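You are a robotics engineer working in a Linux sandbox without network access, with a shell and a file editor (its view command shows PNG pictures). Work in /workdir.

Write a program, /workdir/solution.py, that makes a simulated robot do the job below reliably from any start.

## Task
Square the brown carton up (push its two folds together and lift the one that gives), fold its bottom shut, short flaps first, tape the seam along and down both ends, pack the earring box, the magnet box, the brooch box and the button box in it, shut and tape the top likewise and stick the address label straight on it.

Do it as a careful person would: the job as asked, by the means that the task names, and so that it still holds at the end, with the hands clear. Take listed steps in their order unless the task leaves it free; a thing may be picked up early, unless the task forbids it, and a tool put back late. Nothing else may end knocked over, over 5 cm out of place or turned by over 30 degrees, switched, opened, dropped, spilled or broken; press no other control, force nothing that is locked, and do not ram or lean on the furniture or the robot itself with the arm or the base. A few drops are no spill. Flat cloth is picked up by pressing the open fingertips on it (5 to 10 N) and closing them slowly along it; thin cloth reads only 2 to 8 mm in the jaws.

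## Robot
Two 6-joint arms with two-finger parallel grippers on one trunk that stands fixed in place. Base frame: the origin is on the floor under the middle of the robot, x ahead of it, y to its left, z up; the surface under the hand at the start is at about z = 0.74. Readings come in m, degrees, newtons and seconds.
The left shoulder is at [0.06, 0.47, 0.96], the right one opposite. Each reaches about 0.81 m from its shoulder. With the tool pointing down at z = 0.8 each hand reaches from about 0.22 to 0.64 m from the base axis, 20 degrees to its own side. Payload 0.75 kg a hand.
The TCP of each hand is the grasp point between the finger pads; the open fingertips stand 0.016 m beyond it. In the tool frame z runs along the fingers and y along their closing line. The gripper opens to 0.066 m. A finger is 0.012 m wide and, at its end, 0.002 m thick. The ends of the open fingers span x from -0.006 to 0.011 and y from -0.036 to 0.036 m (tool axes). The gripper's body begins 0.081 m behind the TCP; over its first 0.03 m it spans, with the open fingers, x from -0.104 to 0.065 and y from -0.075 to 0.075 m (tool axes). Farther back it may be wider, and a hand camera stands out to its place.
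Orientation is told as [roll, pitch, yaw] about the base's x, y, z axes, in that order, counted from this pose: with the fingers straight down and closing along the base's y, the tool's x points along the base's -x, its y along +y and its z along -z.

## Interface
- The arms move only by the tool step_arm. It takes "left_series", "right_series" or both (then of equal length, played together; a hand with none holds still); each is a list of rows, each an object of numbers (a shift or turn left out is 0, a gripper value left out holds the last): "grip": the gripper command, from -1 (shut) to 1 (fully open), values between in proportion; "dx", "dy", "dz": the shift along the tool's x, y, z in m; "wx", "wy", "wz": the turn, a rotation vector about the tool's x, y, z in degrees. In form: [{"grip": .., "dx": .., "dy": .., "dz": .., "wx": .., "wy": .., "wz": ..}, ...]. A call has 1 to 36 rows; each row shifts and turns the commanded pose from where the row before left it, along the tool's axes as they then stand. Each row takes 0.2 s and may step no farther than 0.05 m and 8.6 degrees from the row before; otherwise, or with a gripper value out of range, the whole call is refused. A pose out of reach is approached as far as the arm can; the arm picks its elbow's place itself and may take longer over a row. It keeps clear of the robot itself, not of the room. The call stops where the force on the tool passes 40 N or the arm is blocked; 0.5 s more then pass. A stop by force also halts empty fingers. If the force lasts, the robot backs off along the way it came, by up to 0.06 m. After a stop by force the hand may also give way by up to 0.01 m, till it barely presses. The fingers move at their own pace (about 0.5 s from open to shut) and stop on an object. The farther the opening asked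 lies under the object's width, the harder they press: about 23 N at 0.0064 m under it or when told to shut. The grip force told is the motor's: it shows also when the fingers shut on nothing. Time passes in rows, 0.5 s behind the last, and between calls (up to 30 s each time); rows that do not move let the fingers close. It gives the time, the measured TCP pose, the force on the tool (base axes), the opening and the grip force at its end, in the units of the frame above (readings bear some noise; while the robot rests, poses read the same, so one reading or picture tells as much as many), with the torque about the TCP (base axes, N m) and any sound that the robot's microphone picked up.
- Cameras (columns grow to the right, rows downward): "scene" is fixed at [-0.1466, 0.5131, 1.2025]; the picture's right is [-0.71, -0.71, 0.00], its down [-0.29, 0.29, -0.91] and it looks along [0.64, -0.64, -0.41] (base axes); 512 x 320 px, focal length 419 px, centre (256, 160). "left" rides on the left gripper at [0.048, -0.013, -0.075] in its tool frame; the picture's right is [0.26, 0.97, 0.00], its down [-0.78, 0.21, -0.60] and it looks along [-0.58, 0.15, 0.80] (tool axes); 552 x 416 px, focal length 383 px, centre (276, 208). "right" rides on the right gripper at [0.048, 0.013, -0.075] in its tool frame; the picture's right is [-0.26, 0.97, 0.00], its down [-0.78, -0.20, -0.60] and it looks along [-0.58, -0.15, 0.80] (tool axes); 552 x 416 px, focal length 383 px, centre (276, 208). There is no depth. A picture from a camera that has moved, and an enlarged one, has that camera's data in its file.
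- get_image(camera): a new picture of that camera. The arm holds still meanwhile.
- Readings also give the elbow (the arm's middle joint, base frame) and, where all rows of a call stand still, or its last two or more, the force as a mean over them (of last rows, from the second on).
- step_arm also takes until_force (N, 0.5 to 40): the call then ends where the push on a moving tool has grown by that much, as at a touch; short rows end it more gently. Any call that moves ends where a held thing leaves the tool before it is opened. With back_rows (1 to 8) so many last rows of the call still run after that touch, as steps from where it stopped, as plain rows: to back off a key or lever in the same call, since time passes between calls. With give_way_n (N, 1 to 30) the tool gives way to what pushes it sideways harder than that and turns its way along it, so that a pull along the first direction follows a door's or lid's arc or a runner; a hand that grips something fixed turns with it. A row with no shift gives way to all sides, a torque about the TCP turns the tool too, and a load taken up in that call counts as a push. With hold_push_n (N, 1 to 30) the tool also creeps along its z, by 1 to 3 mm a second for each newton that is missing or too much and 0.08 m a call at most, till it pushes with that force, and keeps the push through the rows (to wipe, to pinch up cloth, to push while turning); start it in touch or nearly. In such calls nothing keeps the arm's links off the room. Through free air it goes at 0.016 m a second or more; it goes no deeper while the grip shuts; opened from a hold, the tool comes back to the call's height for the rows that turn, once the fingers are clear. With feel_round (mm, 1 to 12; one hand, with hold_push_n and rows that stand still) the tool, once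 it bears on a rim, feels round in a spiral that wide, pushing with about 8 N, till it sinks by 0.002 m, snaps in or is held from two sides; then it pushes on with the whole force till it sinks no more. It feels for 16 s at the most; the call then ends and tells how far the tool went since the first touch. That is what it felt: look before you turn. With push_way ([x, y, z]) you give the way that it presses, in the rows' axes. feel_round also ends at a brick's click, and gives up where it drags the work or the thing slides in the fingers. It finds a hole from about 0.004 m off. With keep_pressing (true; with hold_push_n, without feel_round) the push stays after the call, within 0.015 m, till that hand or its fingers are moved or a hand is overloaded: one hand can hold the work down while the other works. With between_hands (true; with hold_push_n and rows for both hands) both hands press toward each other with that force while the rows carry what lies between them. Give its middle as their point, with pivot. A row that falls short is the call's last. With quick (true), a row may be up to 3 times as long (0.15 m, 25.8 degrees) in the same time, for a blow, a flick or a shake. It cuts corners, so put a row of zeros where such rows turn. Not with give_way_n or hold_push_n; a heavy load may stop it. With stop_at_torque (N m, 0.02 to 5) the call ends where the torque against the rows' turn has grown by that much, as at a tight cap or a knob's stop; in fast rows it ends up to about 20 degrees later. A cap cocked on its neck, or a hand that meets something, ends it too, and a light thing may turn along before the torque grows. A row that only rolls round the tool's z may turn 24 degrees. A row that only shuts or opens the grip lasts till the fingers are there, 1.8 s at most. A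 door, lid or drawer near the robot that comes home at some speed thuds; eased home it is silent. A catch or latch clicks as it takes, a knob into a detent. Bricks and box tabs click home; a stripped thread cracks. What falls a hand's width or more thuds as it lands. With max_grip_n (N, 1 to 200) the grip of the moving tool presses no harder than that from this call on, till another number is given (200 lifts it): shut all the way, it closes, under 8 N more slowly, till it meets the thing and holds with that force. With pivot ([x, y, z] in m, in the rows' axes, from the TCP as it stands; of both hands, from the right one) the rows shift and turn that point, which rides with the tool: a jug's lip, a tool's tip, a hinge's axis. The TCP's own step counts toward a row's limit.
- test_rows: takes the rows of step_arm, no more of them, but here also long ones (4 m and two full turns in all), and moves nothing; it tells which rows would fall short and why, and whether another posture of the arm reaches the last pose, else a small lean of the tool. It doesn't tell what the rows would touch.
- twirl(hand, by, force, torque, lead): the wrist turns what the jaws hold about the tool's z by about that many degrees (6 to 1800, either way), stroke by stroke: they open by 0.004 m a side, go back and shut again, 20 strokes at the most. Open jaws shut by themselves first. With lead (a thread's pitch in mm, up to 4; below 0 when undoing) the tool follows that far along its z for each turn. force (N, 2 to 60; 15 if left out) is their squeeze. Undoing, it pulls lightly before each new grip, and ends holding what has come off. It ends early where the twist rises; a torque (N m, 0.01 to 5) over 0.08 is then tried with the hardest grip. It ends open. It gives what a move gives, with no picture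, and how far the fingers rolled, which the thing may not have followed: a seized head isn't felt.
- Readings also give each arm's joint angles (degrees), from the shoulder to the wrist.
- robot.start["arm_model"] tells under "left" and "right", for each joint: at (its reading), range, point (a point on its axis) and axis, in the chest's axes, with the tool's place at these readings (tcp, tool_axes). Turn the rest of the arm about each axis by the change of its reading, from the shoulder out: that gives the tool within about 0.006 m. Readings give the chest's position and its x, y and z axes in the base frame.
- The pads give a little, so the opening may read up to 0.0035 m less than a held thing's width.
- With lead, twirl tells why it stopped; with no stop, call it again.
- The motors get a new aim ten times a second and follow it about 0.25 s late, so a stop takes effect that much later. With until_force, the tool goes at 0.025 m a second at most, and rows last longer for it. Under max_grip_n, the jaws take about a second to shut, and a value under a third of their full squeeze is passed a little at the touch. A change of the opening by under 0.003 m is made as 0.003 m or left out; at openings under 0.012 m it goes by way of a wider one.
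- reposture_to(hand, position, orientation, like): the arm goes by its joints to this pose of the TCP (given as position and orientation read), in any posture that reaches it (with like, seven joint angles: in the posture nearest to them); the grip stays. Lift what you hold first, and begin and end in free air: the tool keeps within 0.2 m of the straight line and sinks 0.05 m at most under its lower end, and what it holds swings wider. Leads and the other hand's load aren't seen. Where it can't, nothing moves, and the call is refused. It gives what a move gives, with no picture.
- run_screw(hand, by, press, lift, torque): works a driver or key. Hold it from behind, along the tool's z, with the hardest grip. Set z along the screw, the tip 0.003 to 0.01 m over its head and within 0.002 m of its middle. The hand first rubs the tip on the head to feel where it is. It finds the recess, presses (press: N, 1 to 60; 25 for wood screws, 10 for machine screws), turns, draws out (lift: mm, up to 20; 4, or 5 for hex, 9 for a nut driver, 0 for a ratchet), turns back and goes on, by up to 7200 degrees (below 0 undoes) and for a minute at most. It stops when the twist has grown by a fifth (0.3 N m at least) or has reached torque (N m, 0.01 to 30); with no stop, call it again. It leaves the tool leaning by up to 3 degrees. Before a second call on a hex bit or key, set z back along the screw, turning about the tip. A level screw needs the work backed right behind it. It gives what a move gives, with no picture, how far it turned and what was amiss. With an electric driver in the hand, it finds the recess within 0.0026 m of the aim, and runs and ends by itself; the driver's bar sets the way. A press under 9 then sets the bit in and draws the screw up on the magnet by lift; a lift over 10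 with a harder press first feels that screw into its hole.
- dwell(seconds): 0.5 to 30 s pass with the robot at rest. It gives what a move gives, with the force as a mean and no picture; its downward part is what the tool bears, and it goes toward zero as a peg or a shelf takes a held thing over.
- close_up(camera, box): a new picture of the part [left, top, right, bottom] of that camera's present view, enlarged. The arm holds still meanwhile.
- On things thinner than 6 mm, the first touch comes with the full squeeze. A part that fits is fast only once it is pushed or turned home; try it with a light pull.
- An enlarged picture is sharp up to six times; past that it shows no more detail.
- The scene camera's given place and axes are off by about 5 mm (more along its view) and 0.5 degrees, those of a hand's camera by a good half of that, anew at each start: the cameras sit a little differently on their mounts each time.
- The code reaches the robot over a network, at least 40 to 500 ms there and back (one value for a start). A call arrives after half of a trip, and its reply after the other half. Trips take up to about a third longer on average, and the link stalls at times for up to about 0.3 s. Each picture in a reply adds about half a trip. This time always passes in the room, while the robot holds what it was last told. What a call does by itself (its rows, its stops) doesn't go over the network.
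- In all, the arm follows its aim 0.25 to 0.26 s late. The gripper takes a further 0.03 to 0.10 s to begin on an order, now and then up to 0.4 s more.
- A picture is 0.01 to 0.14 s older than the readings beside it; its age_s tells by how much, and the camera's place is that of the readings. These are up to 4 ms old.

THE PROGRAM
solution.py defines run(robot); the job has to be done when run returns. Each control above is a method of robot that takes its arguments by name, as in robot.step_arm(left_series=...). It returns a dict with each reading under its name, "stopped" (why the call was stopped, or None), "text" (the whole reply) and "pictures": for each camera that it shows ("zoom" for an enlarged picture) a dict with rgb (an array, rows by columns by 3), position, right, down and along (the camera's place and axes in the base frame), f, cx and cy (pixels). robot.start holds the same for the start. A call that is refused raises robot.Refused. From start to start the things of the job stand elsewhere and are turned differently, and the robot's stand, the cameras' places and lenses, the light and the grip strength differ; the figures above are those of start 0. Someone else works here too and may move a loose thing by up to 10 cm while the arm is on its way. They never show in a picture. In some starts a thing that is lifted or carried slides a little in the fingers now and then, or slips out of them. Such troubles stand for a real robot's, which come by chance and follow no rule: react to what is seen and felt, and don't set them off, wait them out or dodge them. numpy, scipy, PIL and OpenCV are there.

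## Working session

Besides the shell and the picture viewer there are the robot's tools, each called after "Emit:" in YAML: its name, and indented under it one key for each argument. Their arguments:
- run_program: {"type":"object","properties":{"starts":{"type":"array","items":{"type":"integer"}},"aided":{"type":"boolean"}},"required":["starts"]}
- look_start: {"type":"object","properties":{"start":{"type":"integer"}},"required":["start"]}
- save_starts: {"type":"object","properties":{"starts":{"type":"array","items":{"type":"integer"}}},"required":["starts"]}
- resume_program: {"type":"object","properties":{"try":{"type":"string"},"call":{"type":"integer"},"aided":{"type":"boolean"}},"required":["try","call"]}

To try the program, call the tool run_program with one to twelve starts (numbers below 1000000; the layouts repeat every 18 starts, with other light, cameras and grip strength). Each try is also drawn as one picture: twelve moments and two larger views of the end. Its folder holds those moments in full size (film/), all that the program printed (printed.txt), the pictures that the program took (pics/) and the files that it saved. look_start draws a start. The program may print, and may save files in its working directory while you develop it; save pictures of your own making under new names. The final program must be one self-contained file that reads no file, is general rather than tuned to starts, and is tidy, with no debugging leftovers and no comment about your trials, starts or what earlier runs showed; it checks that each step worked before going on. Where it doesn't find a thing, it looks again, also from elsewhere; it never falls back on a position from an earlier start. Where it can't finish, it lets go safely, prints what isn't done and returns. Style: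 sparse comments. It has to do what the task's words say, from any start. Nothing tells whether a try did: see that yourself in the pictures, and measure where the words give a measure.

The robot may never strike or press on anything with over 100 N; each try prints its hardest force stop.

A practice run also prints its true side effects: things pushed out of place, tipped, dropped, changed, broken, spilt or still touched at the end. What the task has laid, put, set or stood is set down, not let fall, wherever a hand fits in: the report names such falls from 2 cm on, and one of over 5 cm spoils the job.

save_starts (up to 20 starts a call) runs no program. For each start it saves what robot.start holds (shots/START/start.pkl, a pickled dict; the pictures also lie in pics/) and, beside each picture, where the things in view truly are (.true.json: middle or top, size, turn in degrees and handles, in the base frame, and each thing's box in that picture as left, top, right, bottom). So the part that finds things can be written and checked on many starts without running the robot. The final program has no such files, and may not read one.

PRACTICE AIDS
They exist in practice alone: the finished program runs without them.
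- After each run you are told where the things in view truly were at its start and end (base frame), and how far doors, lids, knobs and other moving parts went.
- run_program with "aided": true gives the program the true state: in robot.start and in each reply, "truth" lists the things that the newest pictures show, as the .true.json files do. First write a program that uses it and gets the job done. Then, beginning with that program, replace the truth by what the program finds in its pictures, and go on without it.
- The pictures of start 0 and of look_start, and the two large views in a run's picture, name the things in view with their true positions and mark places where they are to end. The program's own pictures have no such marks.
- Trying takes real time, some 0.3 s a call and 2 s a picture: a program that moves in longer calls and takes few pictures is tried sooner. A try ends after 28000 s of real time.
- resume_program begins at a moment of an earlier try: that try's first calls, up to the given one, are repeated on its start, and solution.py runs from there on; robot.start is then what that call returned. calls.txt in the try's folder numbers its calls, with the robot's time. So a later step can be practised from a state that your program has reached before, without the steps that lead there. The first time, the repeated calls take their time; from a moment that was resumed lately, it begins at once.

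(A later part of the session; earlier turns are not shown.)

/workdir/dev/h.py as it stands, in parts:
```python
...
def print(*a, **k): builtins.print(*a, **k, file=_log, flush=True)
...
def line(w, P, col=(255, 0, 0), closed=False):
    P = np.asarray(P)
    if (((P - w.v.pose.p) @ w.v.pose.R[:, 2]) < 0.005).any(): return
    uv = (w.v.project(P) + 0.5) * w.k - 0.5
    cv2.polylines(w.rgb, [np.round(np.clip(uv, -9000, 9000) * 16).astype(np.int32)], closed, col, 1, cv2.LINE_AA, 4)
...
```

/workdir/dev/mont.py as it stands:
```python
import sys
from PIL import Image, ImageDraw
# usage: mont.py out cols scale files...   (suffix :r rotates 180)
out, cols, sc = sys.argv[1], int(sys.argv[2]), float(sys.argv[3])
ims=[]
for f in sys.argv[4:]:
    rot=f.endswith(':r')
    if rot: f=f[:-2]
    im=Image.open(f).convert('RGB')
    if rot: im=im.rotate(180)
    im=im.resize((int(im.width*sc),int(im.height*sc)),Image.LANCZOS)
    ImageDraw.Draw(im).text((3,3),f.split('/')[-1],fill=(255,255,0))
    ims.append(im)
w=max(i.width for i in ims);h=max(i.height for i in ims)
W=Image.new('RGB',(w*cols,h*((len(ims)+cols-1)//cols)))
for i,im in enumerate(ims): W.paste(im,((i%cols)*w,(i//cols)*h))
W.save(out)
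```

View /workdir/tmp/check_a.png

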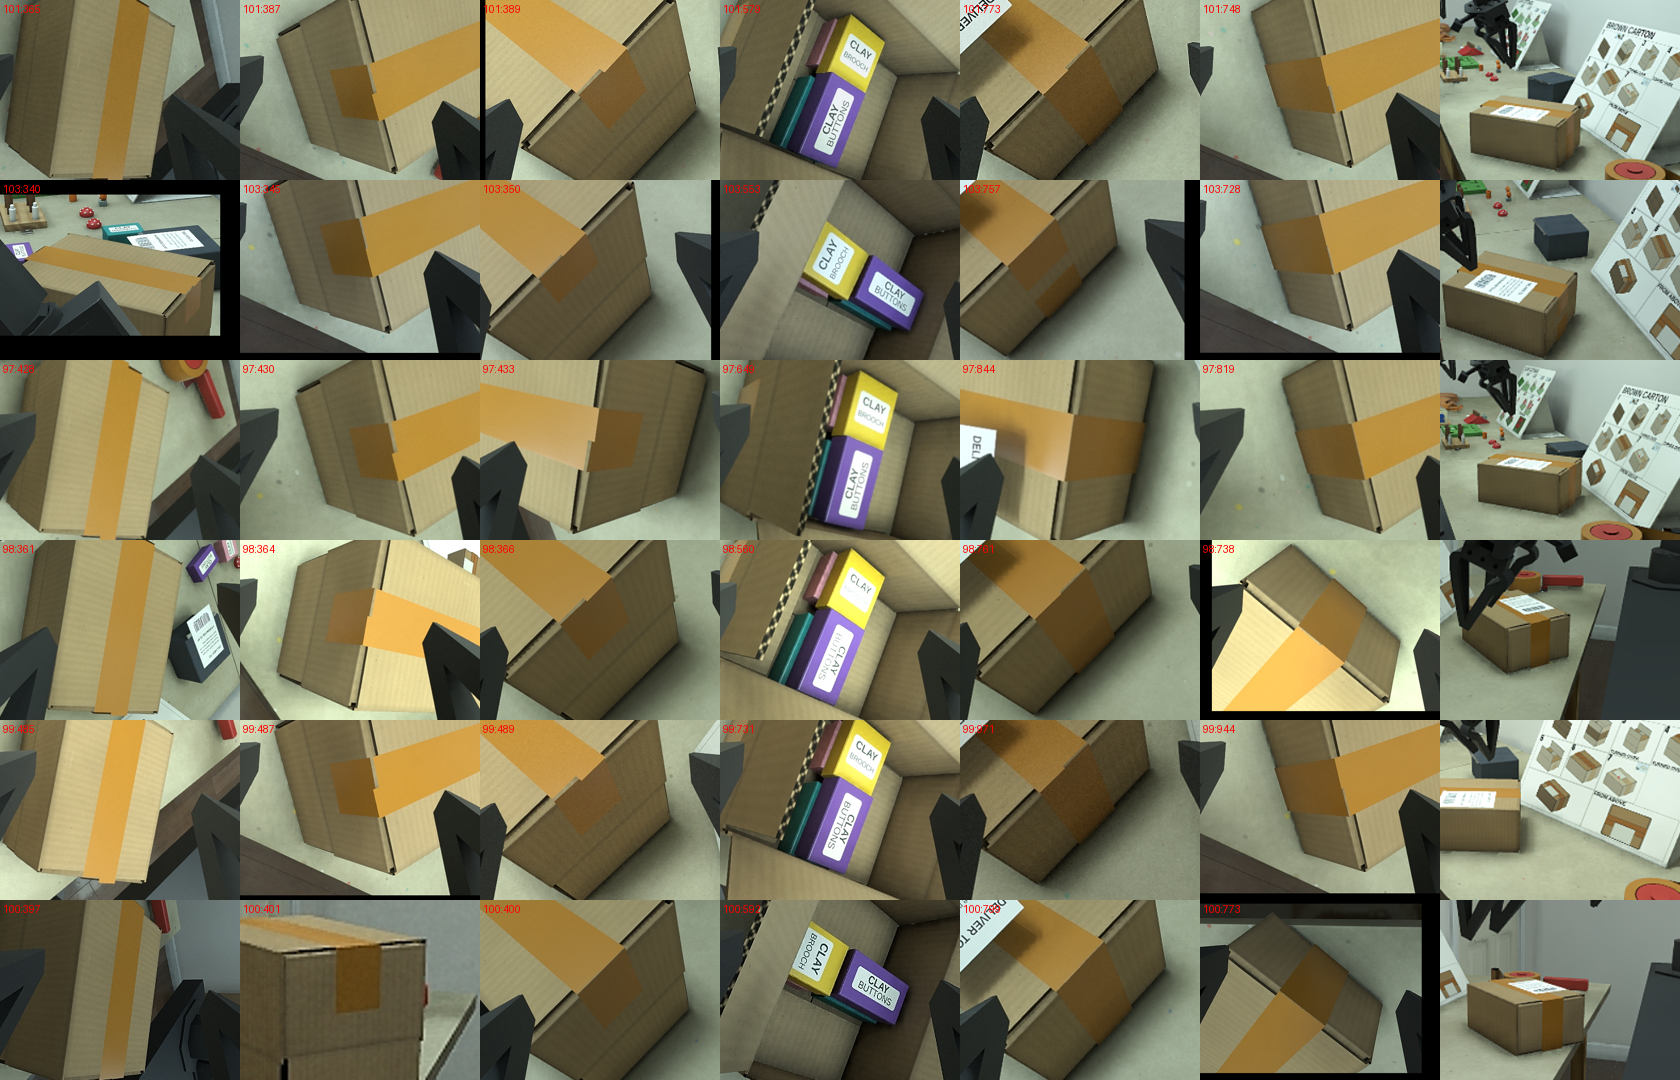

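View /workdir/tmp/check_b.png

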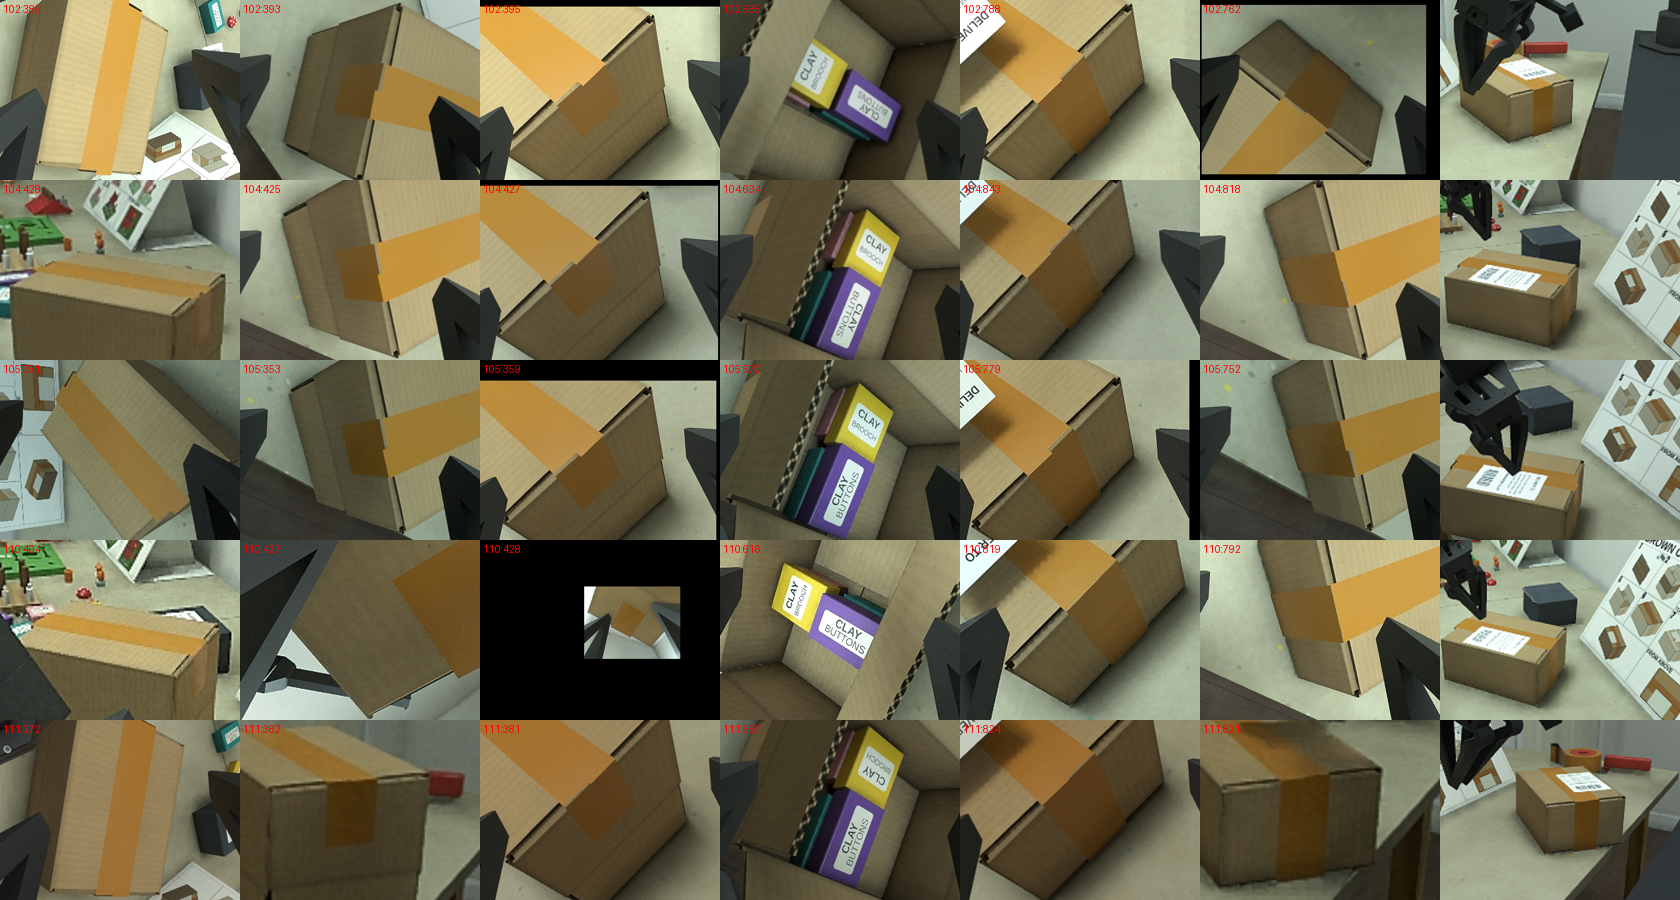

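```bash
cd /workdir; for s in 103 110 100; do echo "== $s"; ls runs/096_start$s/pics/*.png | xargs -n1 basename | sed 's/.png//' | awk -F_ -v s=$s '(s==103 && $1>=720) || (s==110 && (($1>=385 && $1<=432)||($1>=520 && $1<=620))) || (s==100 && $1>=500 && $1<=600)' | tr '\n' ' '; echo; done; grep -n "def is_taped" -A42 src/*.py | cut -d- -f3- | cut -c1-170
```

```text
== 103
720_zoom 721_right 722_zoom 723_zoom 724_zoom 726_zoom 728_zoom 731_zoom 732_zoom 736_left 737_zoom 738_scene 742_zoom 743_zoom 752_zoom 753_zoom 754_scene 756_left 757_zoom 758_zoom 771_right 772_zoom 791_right 792_zoom 796_left 797_zoom 798_zoom 799_right 800_zoom 
== 110
390_right 391_zoom 393_left 401_zoom 402_right 403_zoom 404_scene 409_left 410_right 411_zoom 418_left 419_right 420_zoom 421_scene 427_left 428_right 429_zoom 526_left 527_scene 530_zoom 531_zoom 538_scene 540_left 541_zoom 546_left 547_zoom 555_left 556_scene 558_zoom 559_zoom 567_scene 569_left 570_zoom 575_left 576_zoom 581_zoom 584_zoom 585_scene 588_zoom 589_zoom 590_zoom 597_scene 600_left 601_right 602_zoom 607_left 608_zoom 613_zoom 614_zoom 618_left 619_scene 
== 100
504_left 505_zoom 513_left 514_scene 517_zoom 518_zoom 523_scene 525_left 526_zoom 531_left 532_zoom 540_left 541_scene 543_zoom 544_zoom 551_scene 553_left 554_zoom 559_left 560_zoom 567_left 568_scene 570_zoom 571_zoom 576_scene 579_left 580_zoom 583_left 584_zoom 592_left 593_scene 597_left 598_right 599_zoom 
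src/45_tape.py:245:    def is_taped(self):
        lid = self.carton.lid
        return self.tape_on(lid, np.linspace(-0.09, 0.09, 13)) and all(
            self.tape_on(lid @ Pose(end * Carton.END * X, spin(1, 90 * end)), end * vec(0.015, 0.027, 0.04)) for end in (-1, 1))

    def station(self):
        return [(abs(dx) * 15 + abs(dy) * 15, max(0.412, self.edge + 0.115) + dx, dy - 0.135, -42) for dx, dy in product((0, -0.015), (0, -0.015))]

    def seal(self):
        roll = self.carton.roll
        done = self.carton.upper[::2].min() > 65 and self.is_taped()
        if not done:
            self.bring(roll, self.station())
            self.take_gun()
            self.tape()
        self.things['carton'] = self.carton.folded(0, 90).folded(1, 90)
        self.carton.taped |= {roll}
        try:
            self.withdraw('left')
            self.observe('carton')
            self.stow_gun()
            done = done or self.is_taped()
        finally:
            self.carton.taped -= {roll} if not done else set()
        if not done:
            raise Trouble('the tape does not cover the seam')
```

```bash
cd /workdir; python3 dev/mont.py tmp/m.png 3 1.0 $(ls runs/096_start103/pics/*.png | awk -F/ '{split($NF,a,"_"); if (a[1]>=754) print}' | head -9)
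```

```text
(no output)
```

View /workdir/tmp/m.png

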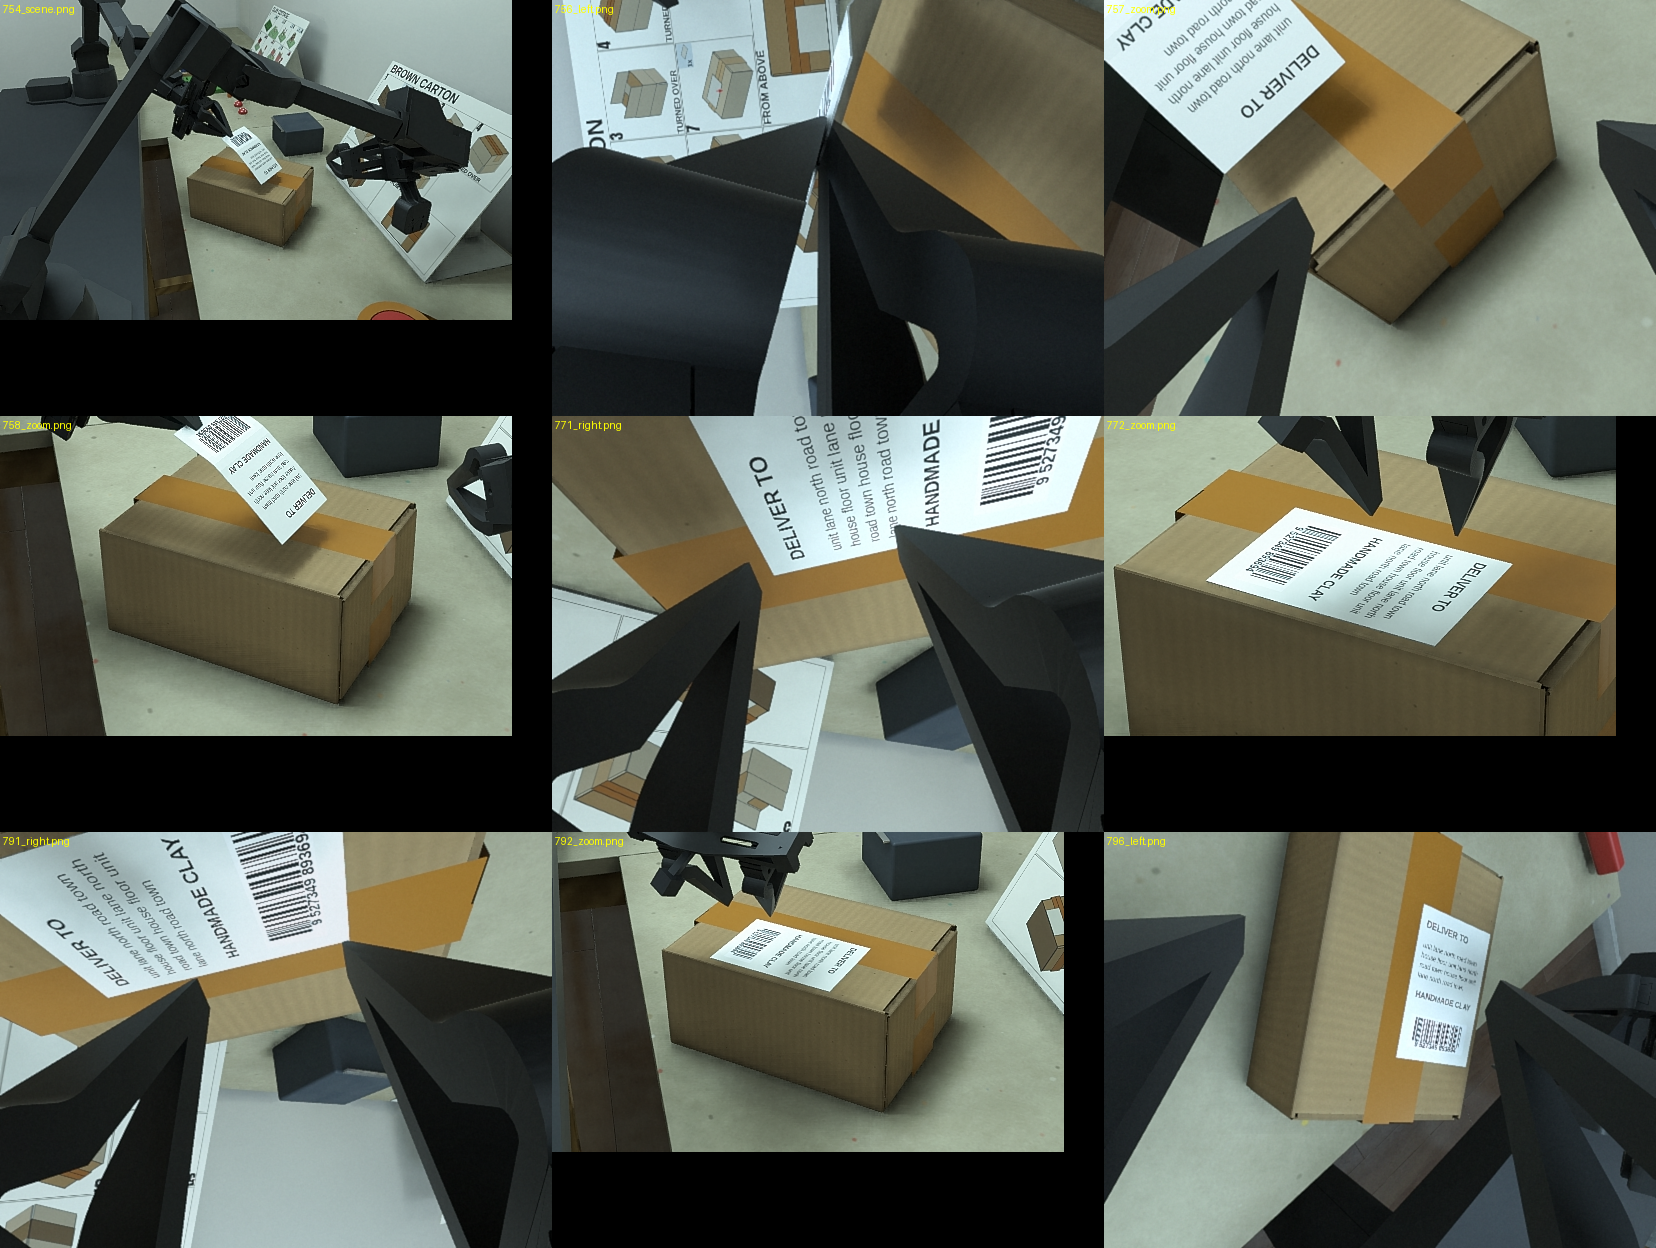

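```bash
cd /workdir; python3 - <<'E'
import cv2, numpy as np
im=cv2.imread('runs/096_start103/pics/757_zoom.png')
src=np.float32([(207,264),(434,53),(452,159),(288,322)]); W,H=157,100
M=cv2.getPerspectiveTransform(src,np.float32([(0,0),(W,0),(W,H),(0,H)])*3.5)
r=cv2.warpPerspective(im,M,(552,416))
for mm in range(0,101,10): cv2.line(r,(0,int(mm*3.5)),(25,int(mm*3.5)),(0,255,255),1); cv2.putText(r,str(mm),(28,int(mm*3.5)+10),0,0.4,(0,255,255),1)
cv2.imwrite('tmp/wall103.png',r)
c=r[:350,230:320].astype(float).mean(1); k=np.log(c[:,2]/c[:,0])
print([(mm,round(k[int(mm*3.5)],2)) for mm in range(6,70,3)])
E
p=runs/096_start110/pics; q=runs/096_start100/pics; python3 dev/mont.py tmp/m.png 4 0.85 tmp/wall103.png $p/390_right.png $p/393_left.png $p/402_right.png $p/418_left.png $p/419_right.png $p/555_left.png $p/618_left.png $q/513_left.png $q/540_left.png $q/567_left.png $q/592_left.png
```

```text
[(6, np.float64(0.95)), (9, np.float64(0.94)), (12, np.float64(0.94)), (15, np.float64(0.94)), (18, np.float64(0.95)), (21, np.float64(0.94)), (24, np.float64(0.93)), (27, np.float64(0.94)), (30, np.float64(0.93)), (33, np.float64(0.94)), (36, np.float64(0.94)), (39, np.float64(0.92)), (42, np.float64(0.83)), (45, np.float64(0.54)), (48, np.float64(0.53)), (51, np.float64(0.52)), (54, np.float64(0.52)), (57, np.float64(0.52)), (60, np.float64(0.52)), (63, np.float64(0.62)), (66, np.float64(1.13)), (69, np.float64(1.15))]
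```

View /workdir/tmp/m.png

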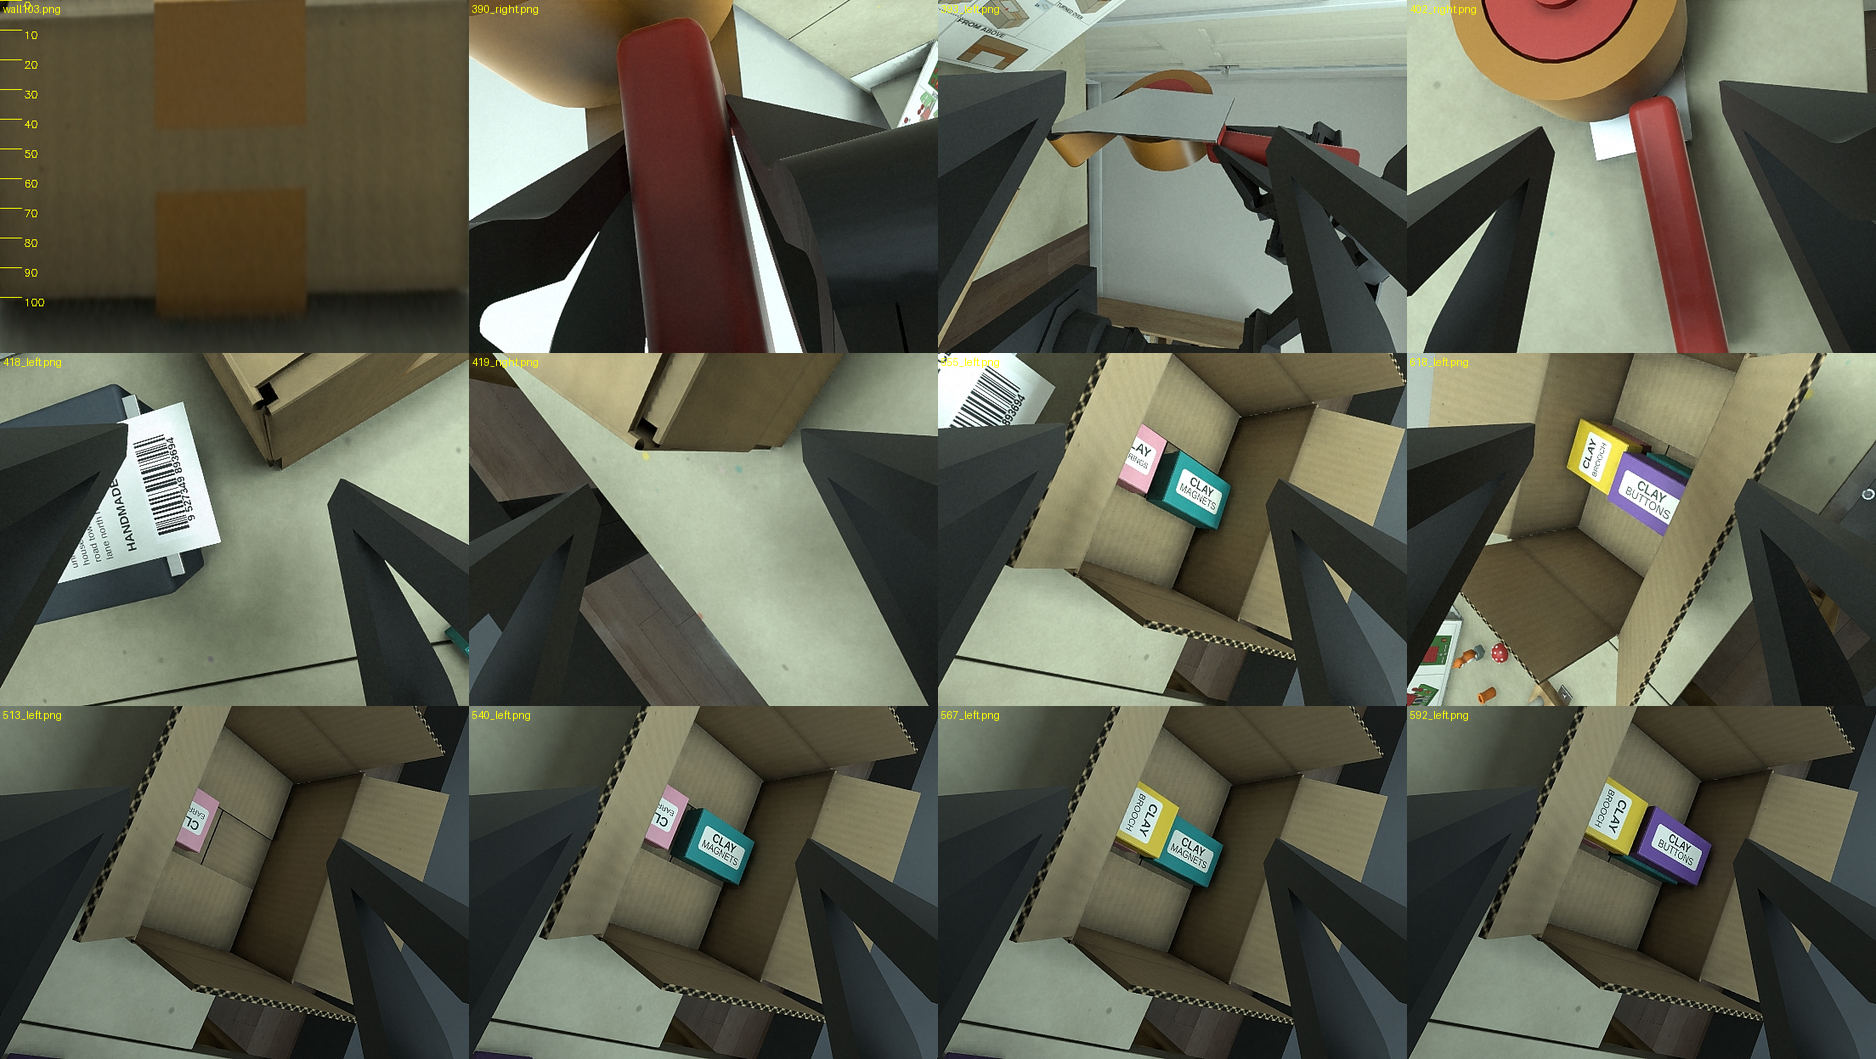

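```bash
cd /workdir; wc -l solution.py; grep -nE "truth|debug|imwrite|pickle|open\(|/workdir|\btrial|\bruns? [0-9]|\bstart [0-9]|TODO" solution.py; echo "-- prints:"; grep -n "print(" solution.py; echo "-- comments:"; grep -nE "^\s*#|  # " solution.py | cut -c1-140; echo "-- tries:"; for d in runs/096_*; do echo "$d: $(cut -c1-120 $d/printed.txt | tr '\n' '|')"; done; cmp solution.py tmp/sol_096.py && echo unchanged
```

```text
2500 solution.py
1321:                trials = range(-45, 56, 25) if k % 2 else range(-5, 96, 25) if k else range(3, 104, 20)
1322:                bent = [fit.thing.changed(np.eye(len(fit.spread))[6 + k] * (to - fit.thing.angles[k])) for to in trials]
-- prints:
2462:            print(f'Trouble in {action.__name__}: {trouble}')
2500:    print('Not done: ' + ', '.join(undone) if undone else 'The carton is packed, taped and labelled.')
-- comments:
192:# ---------------------------------------------------------------- the robot
484:# ---------------------------------------------------------------- the things
742:# ---------------------------------------------------------------- planning
762:        # The robot guards itself by its readings, so those need room as well.
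863:        # Now and then the arm strays from a way that passes through the straight wrist.
925:# ---------------------------------------------------------------- calibration
1082:# ---------------------------------------------------------------- fitting models to pictures
1084:# Logarithms of red and blue over green, and the range of brightness, all against the table's.
1241:        # Each view may be off as a whole, the more the farther away it is.
1254:# ---------------------------------------------------------------- looking
1488:# ---------------------------------------------------------------- the job
1531:    # ------------------------------------------------------------ moving the carton
1629:    # ------------------------------------------------------------ flaps
1696:    # ------------------------------------------------------------ boxes
1826:    # ------------------------------------------------------------ squaring up
1976:        # Past square, only the friction under a firm downward push keeps the carton from sliding.
1999:    # ------------------------------------------------------------ tape
2269:    # ------------------------------------------------------------ label
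2372:    # ------------------------------------------------------------ the whole
-- tries:
runs/096_start100: The carton is packed, taped and labelled.|
runs/096_start101: The carton is packed, taped and labelled.|
runs/096_start102: The carton is packed, taped and labelled.|
runs/096_start103: The carton is packed, taped and labelled.|
runs/096_start104: The carton is packed, taped and labelled.|
runs/096_start105: The carton is packed, taped and labelled.|
runs/096_start110: Trouble in seal: a move stopped short: stopped in row 7 (right hand): the held thing left the tool; the commanded pose i|The carton is packed, taped and labelled.|
runs/096_start111: Trouble in seal: the tape does not cover the seam|The carton is packed, taped and labelled.|
runs/096_start97: The carton is packed, taped and labelled.|
runs/096_start98: The carton is packed, taped and labelled.|
runs/096_start99: Trouble in seal: a move stopped short: stopped in row 6 (right hand): the held thing left the tool; the commanded pose i|The carton is packed, taped and labelled.|
unchanged
```

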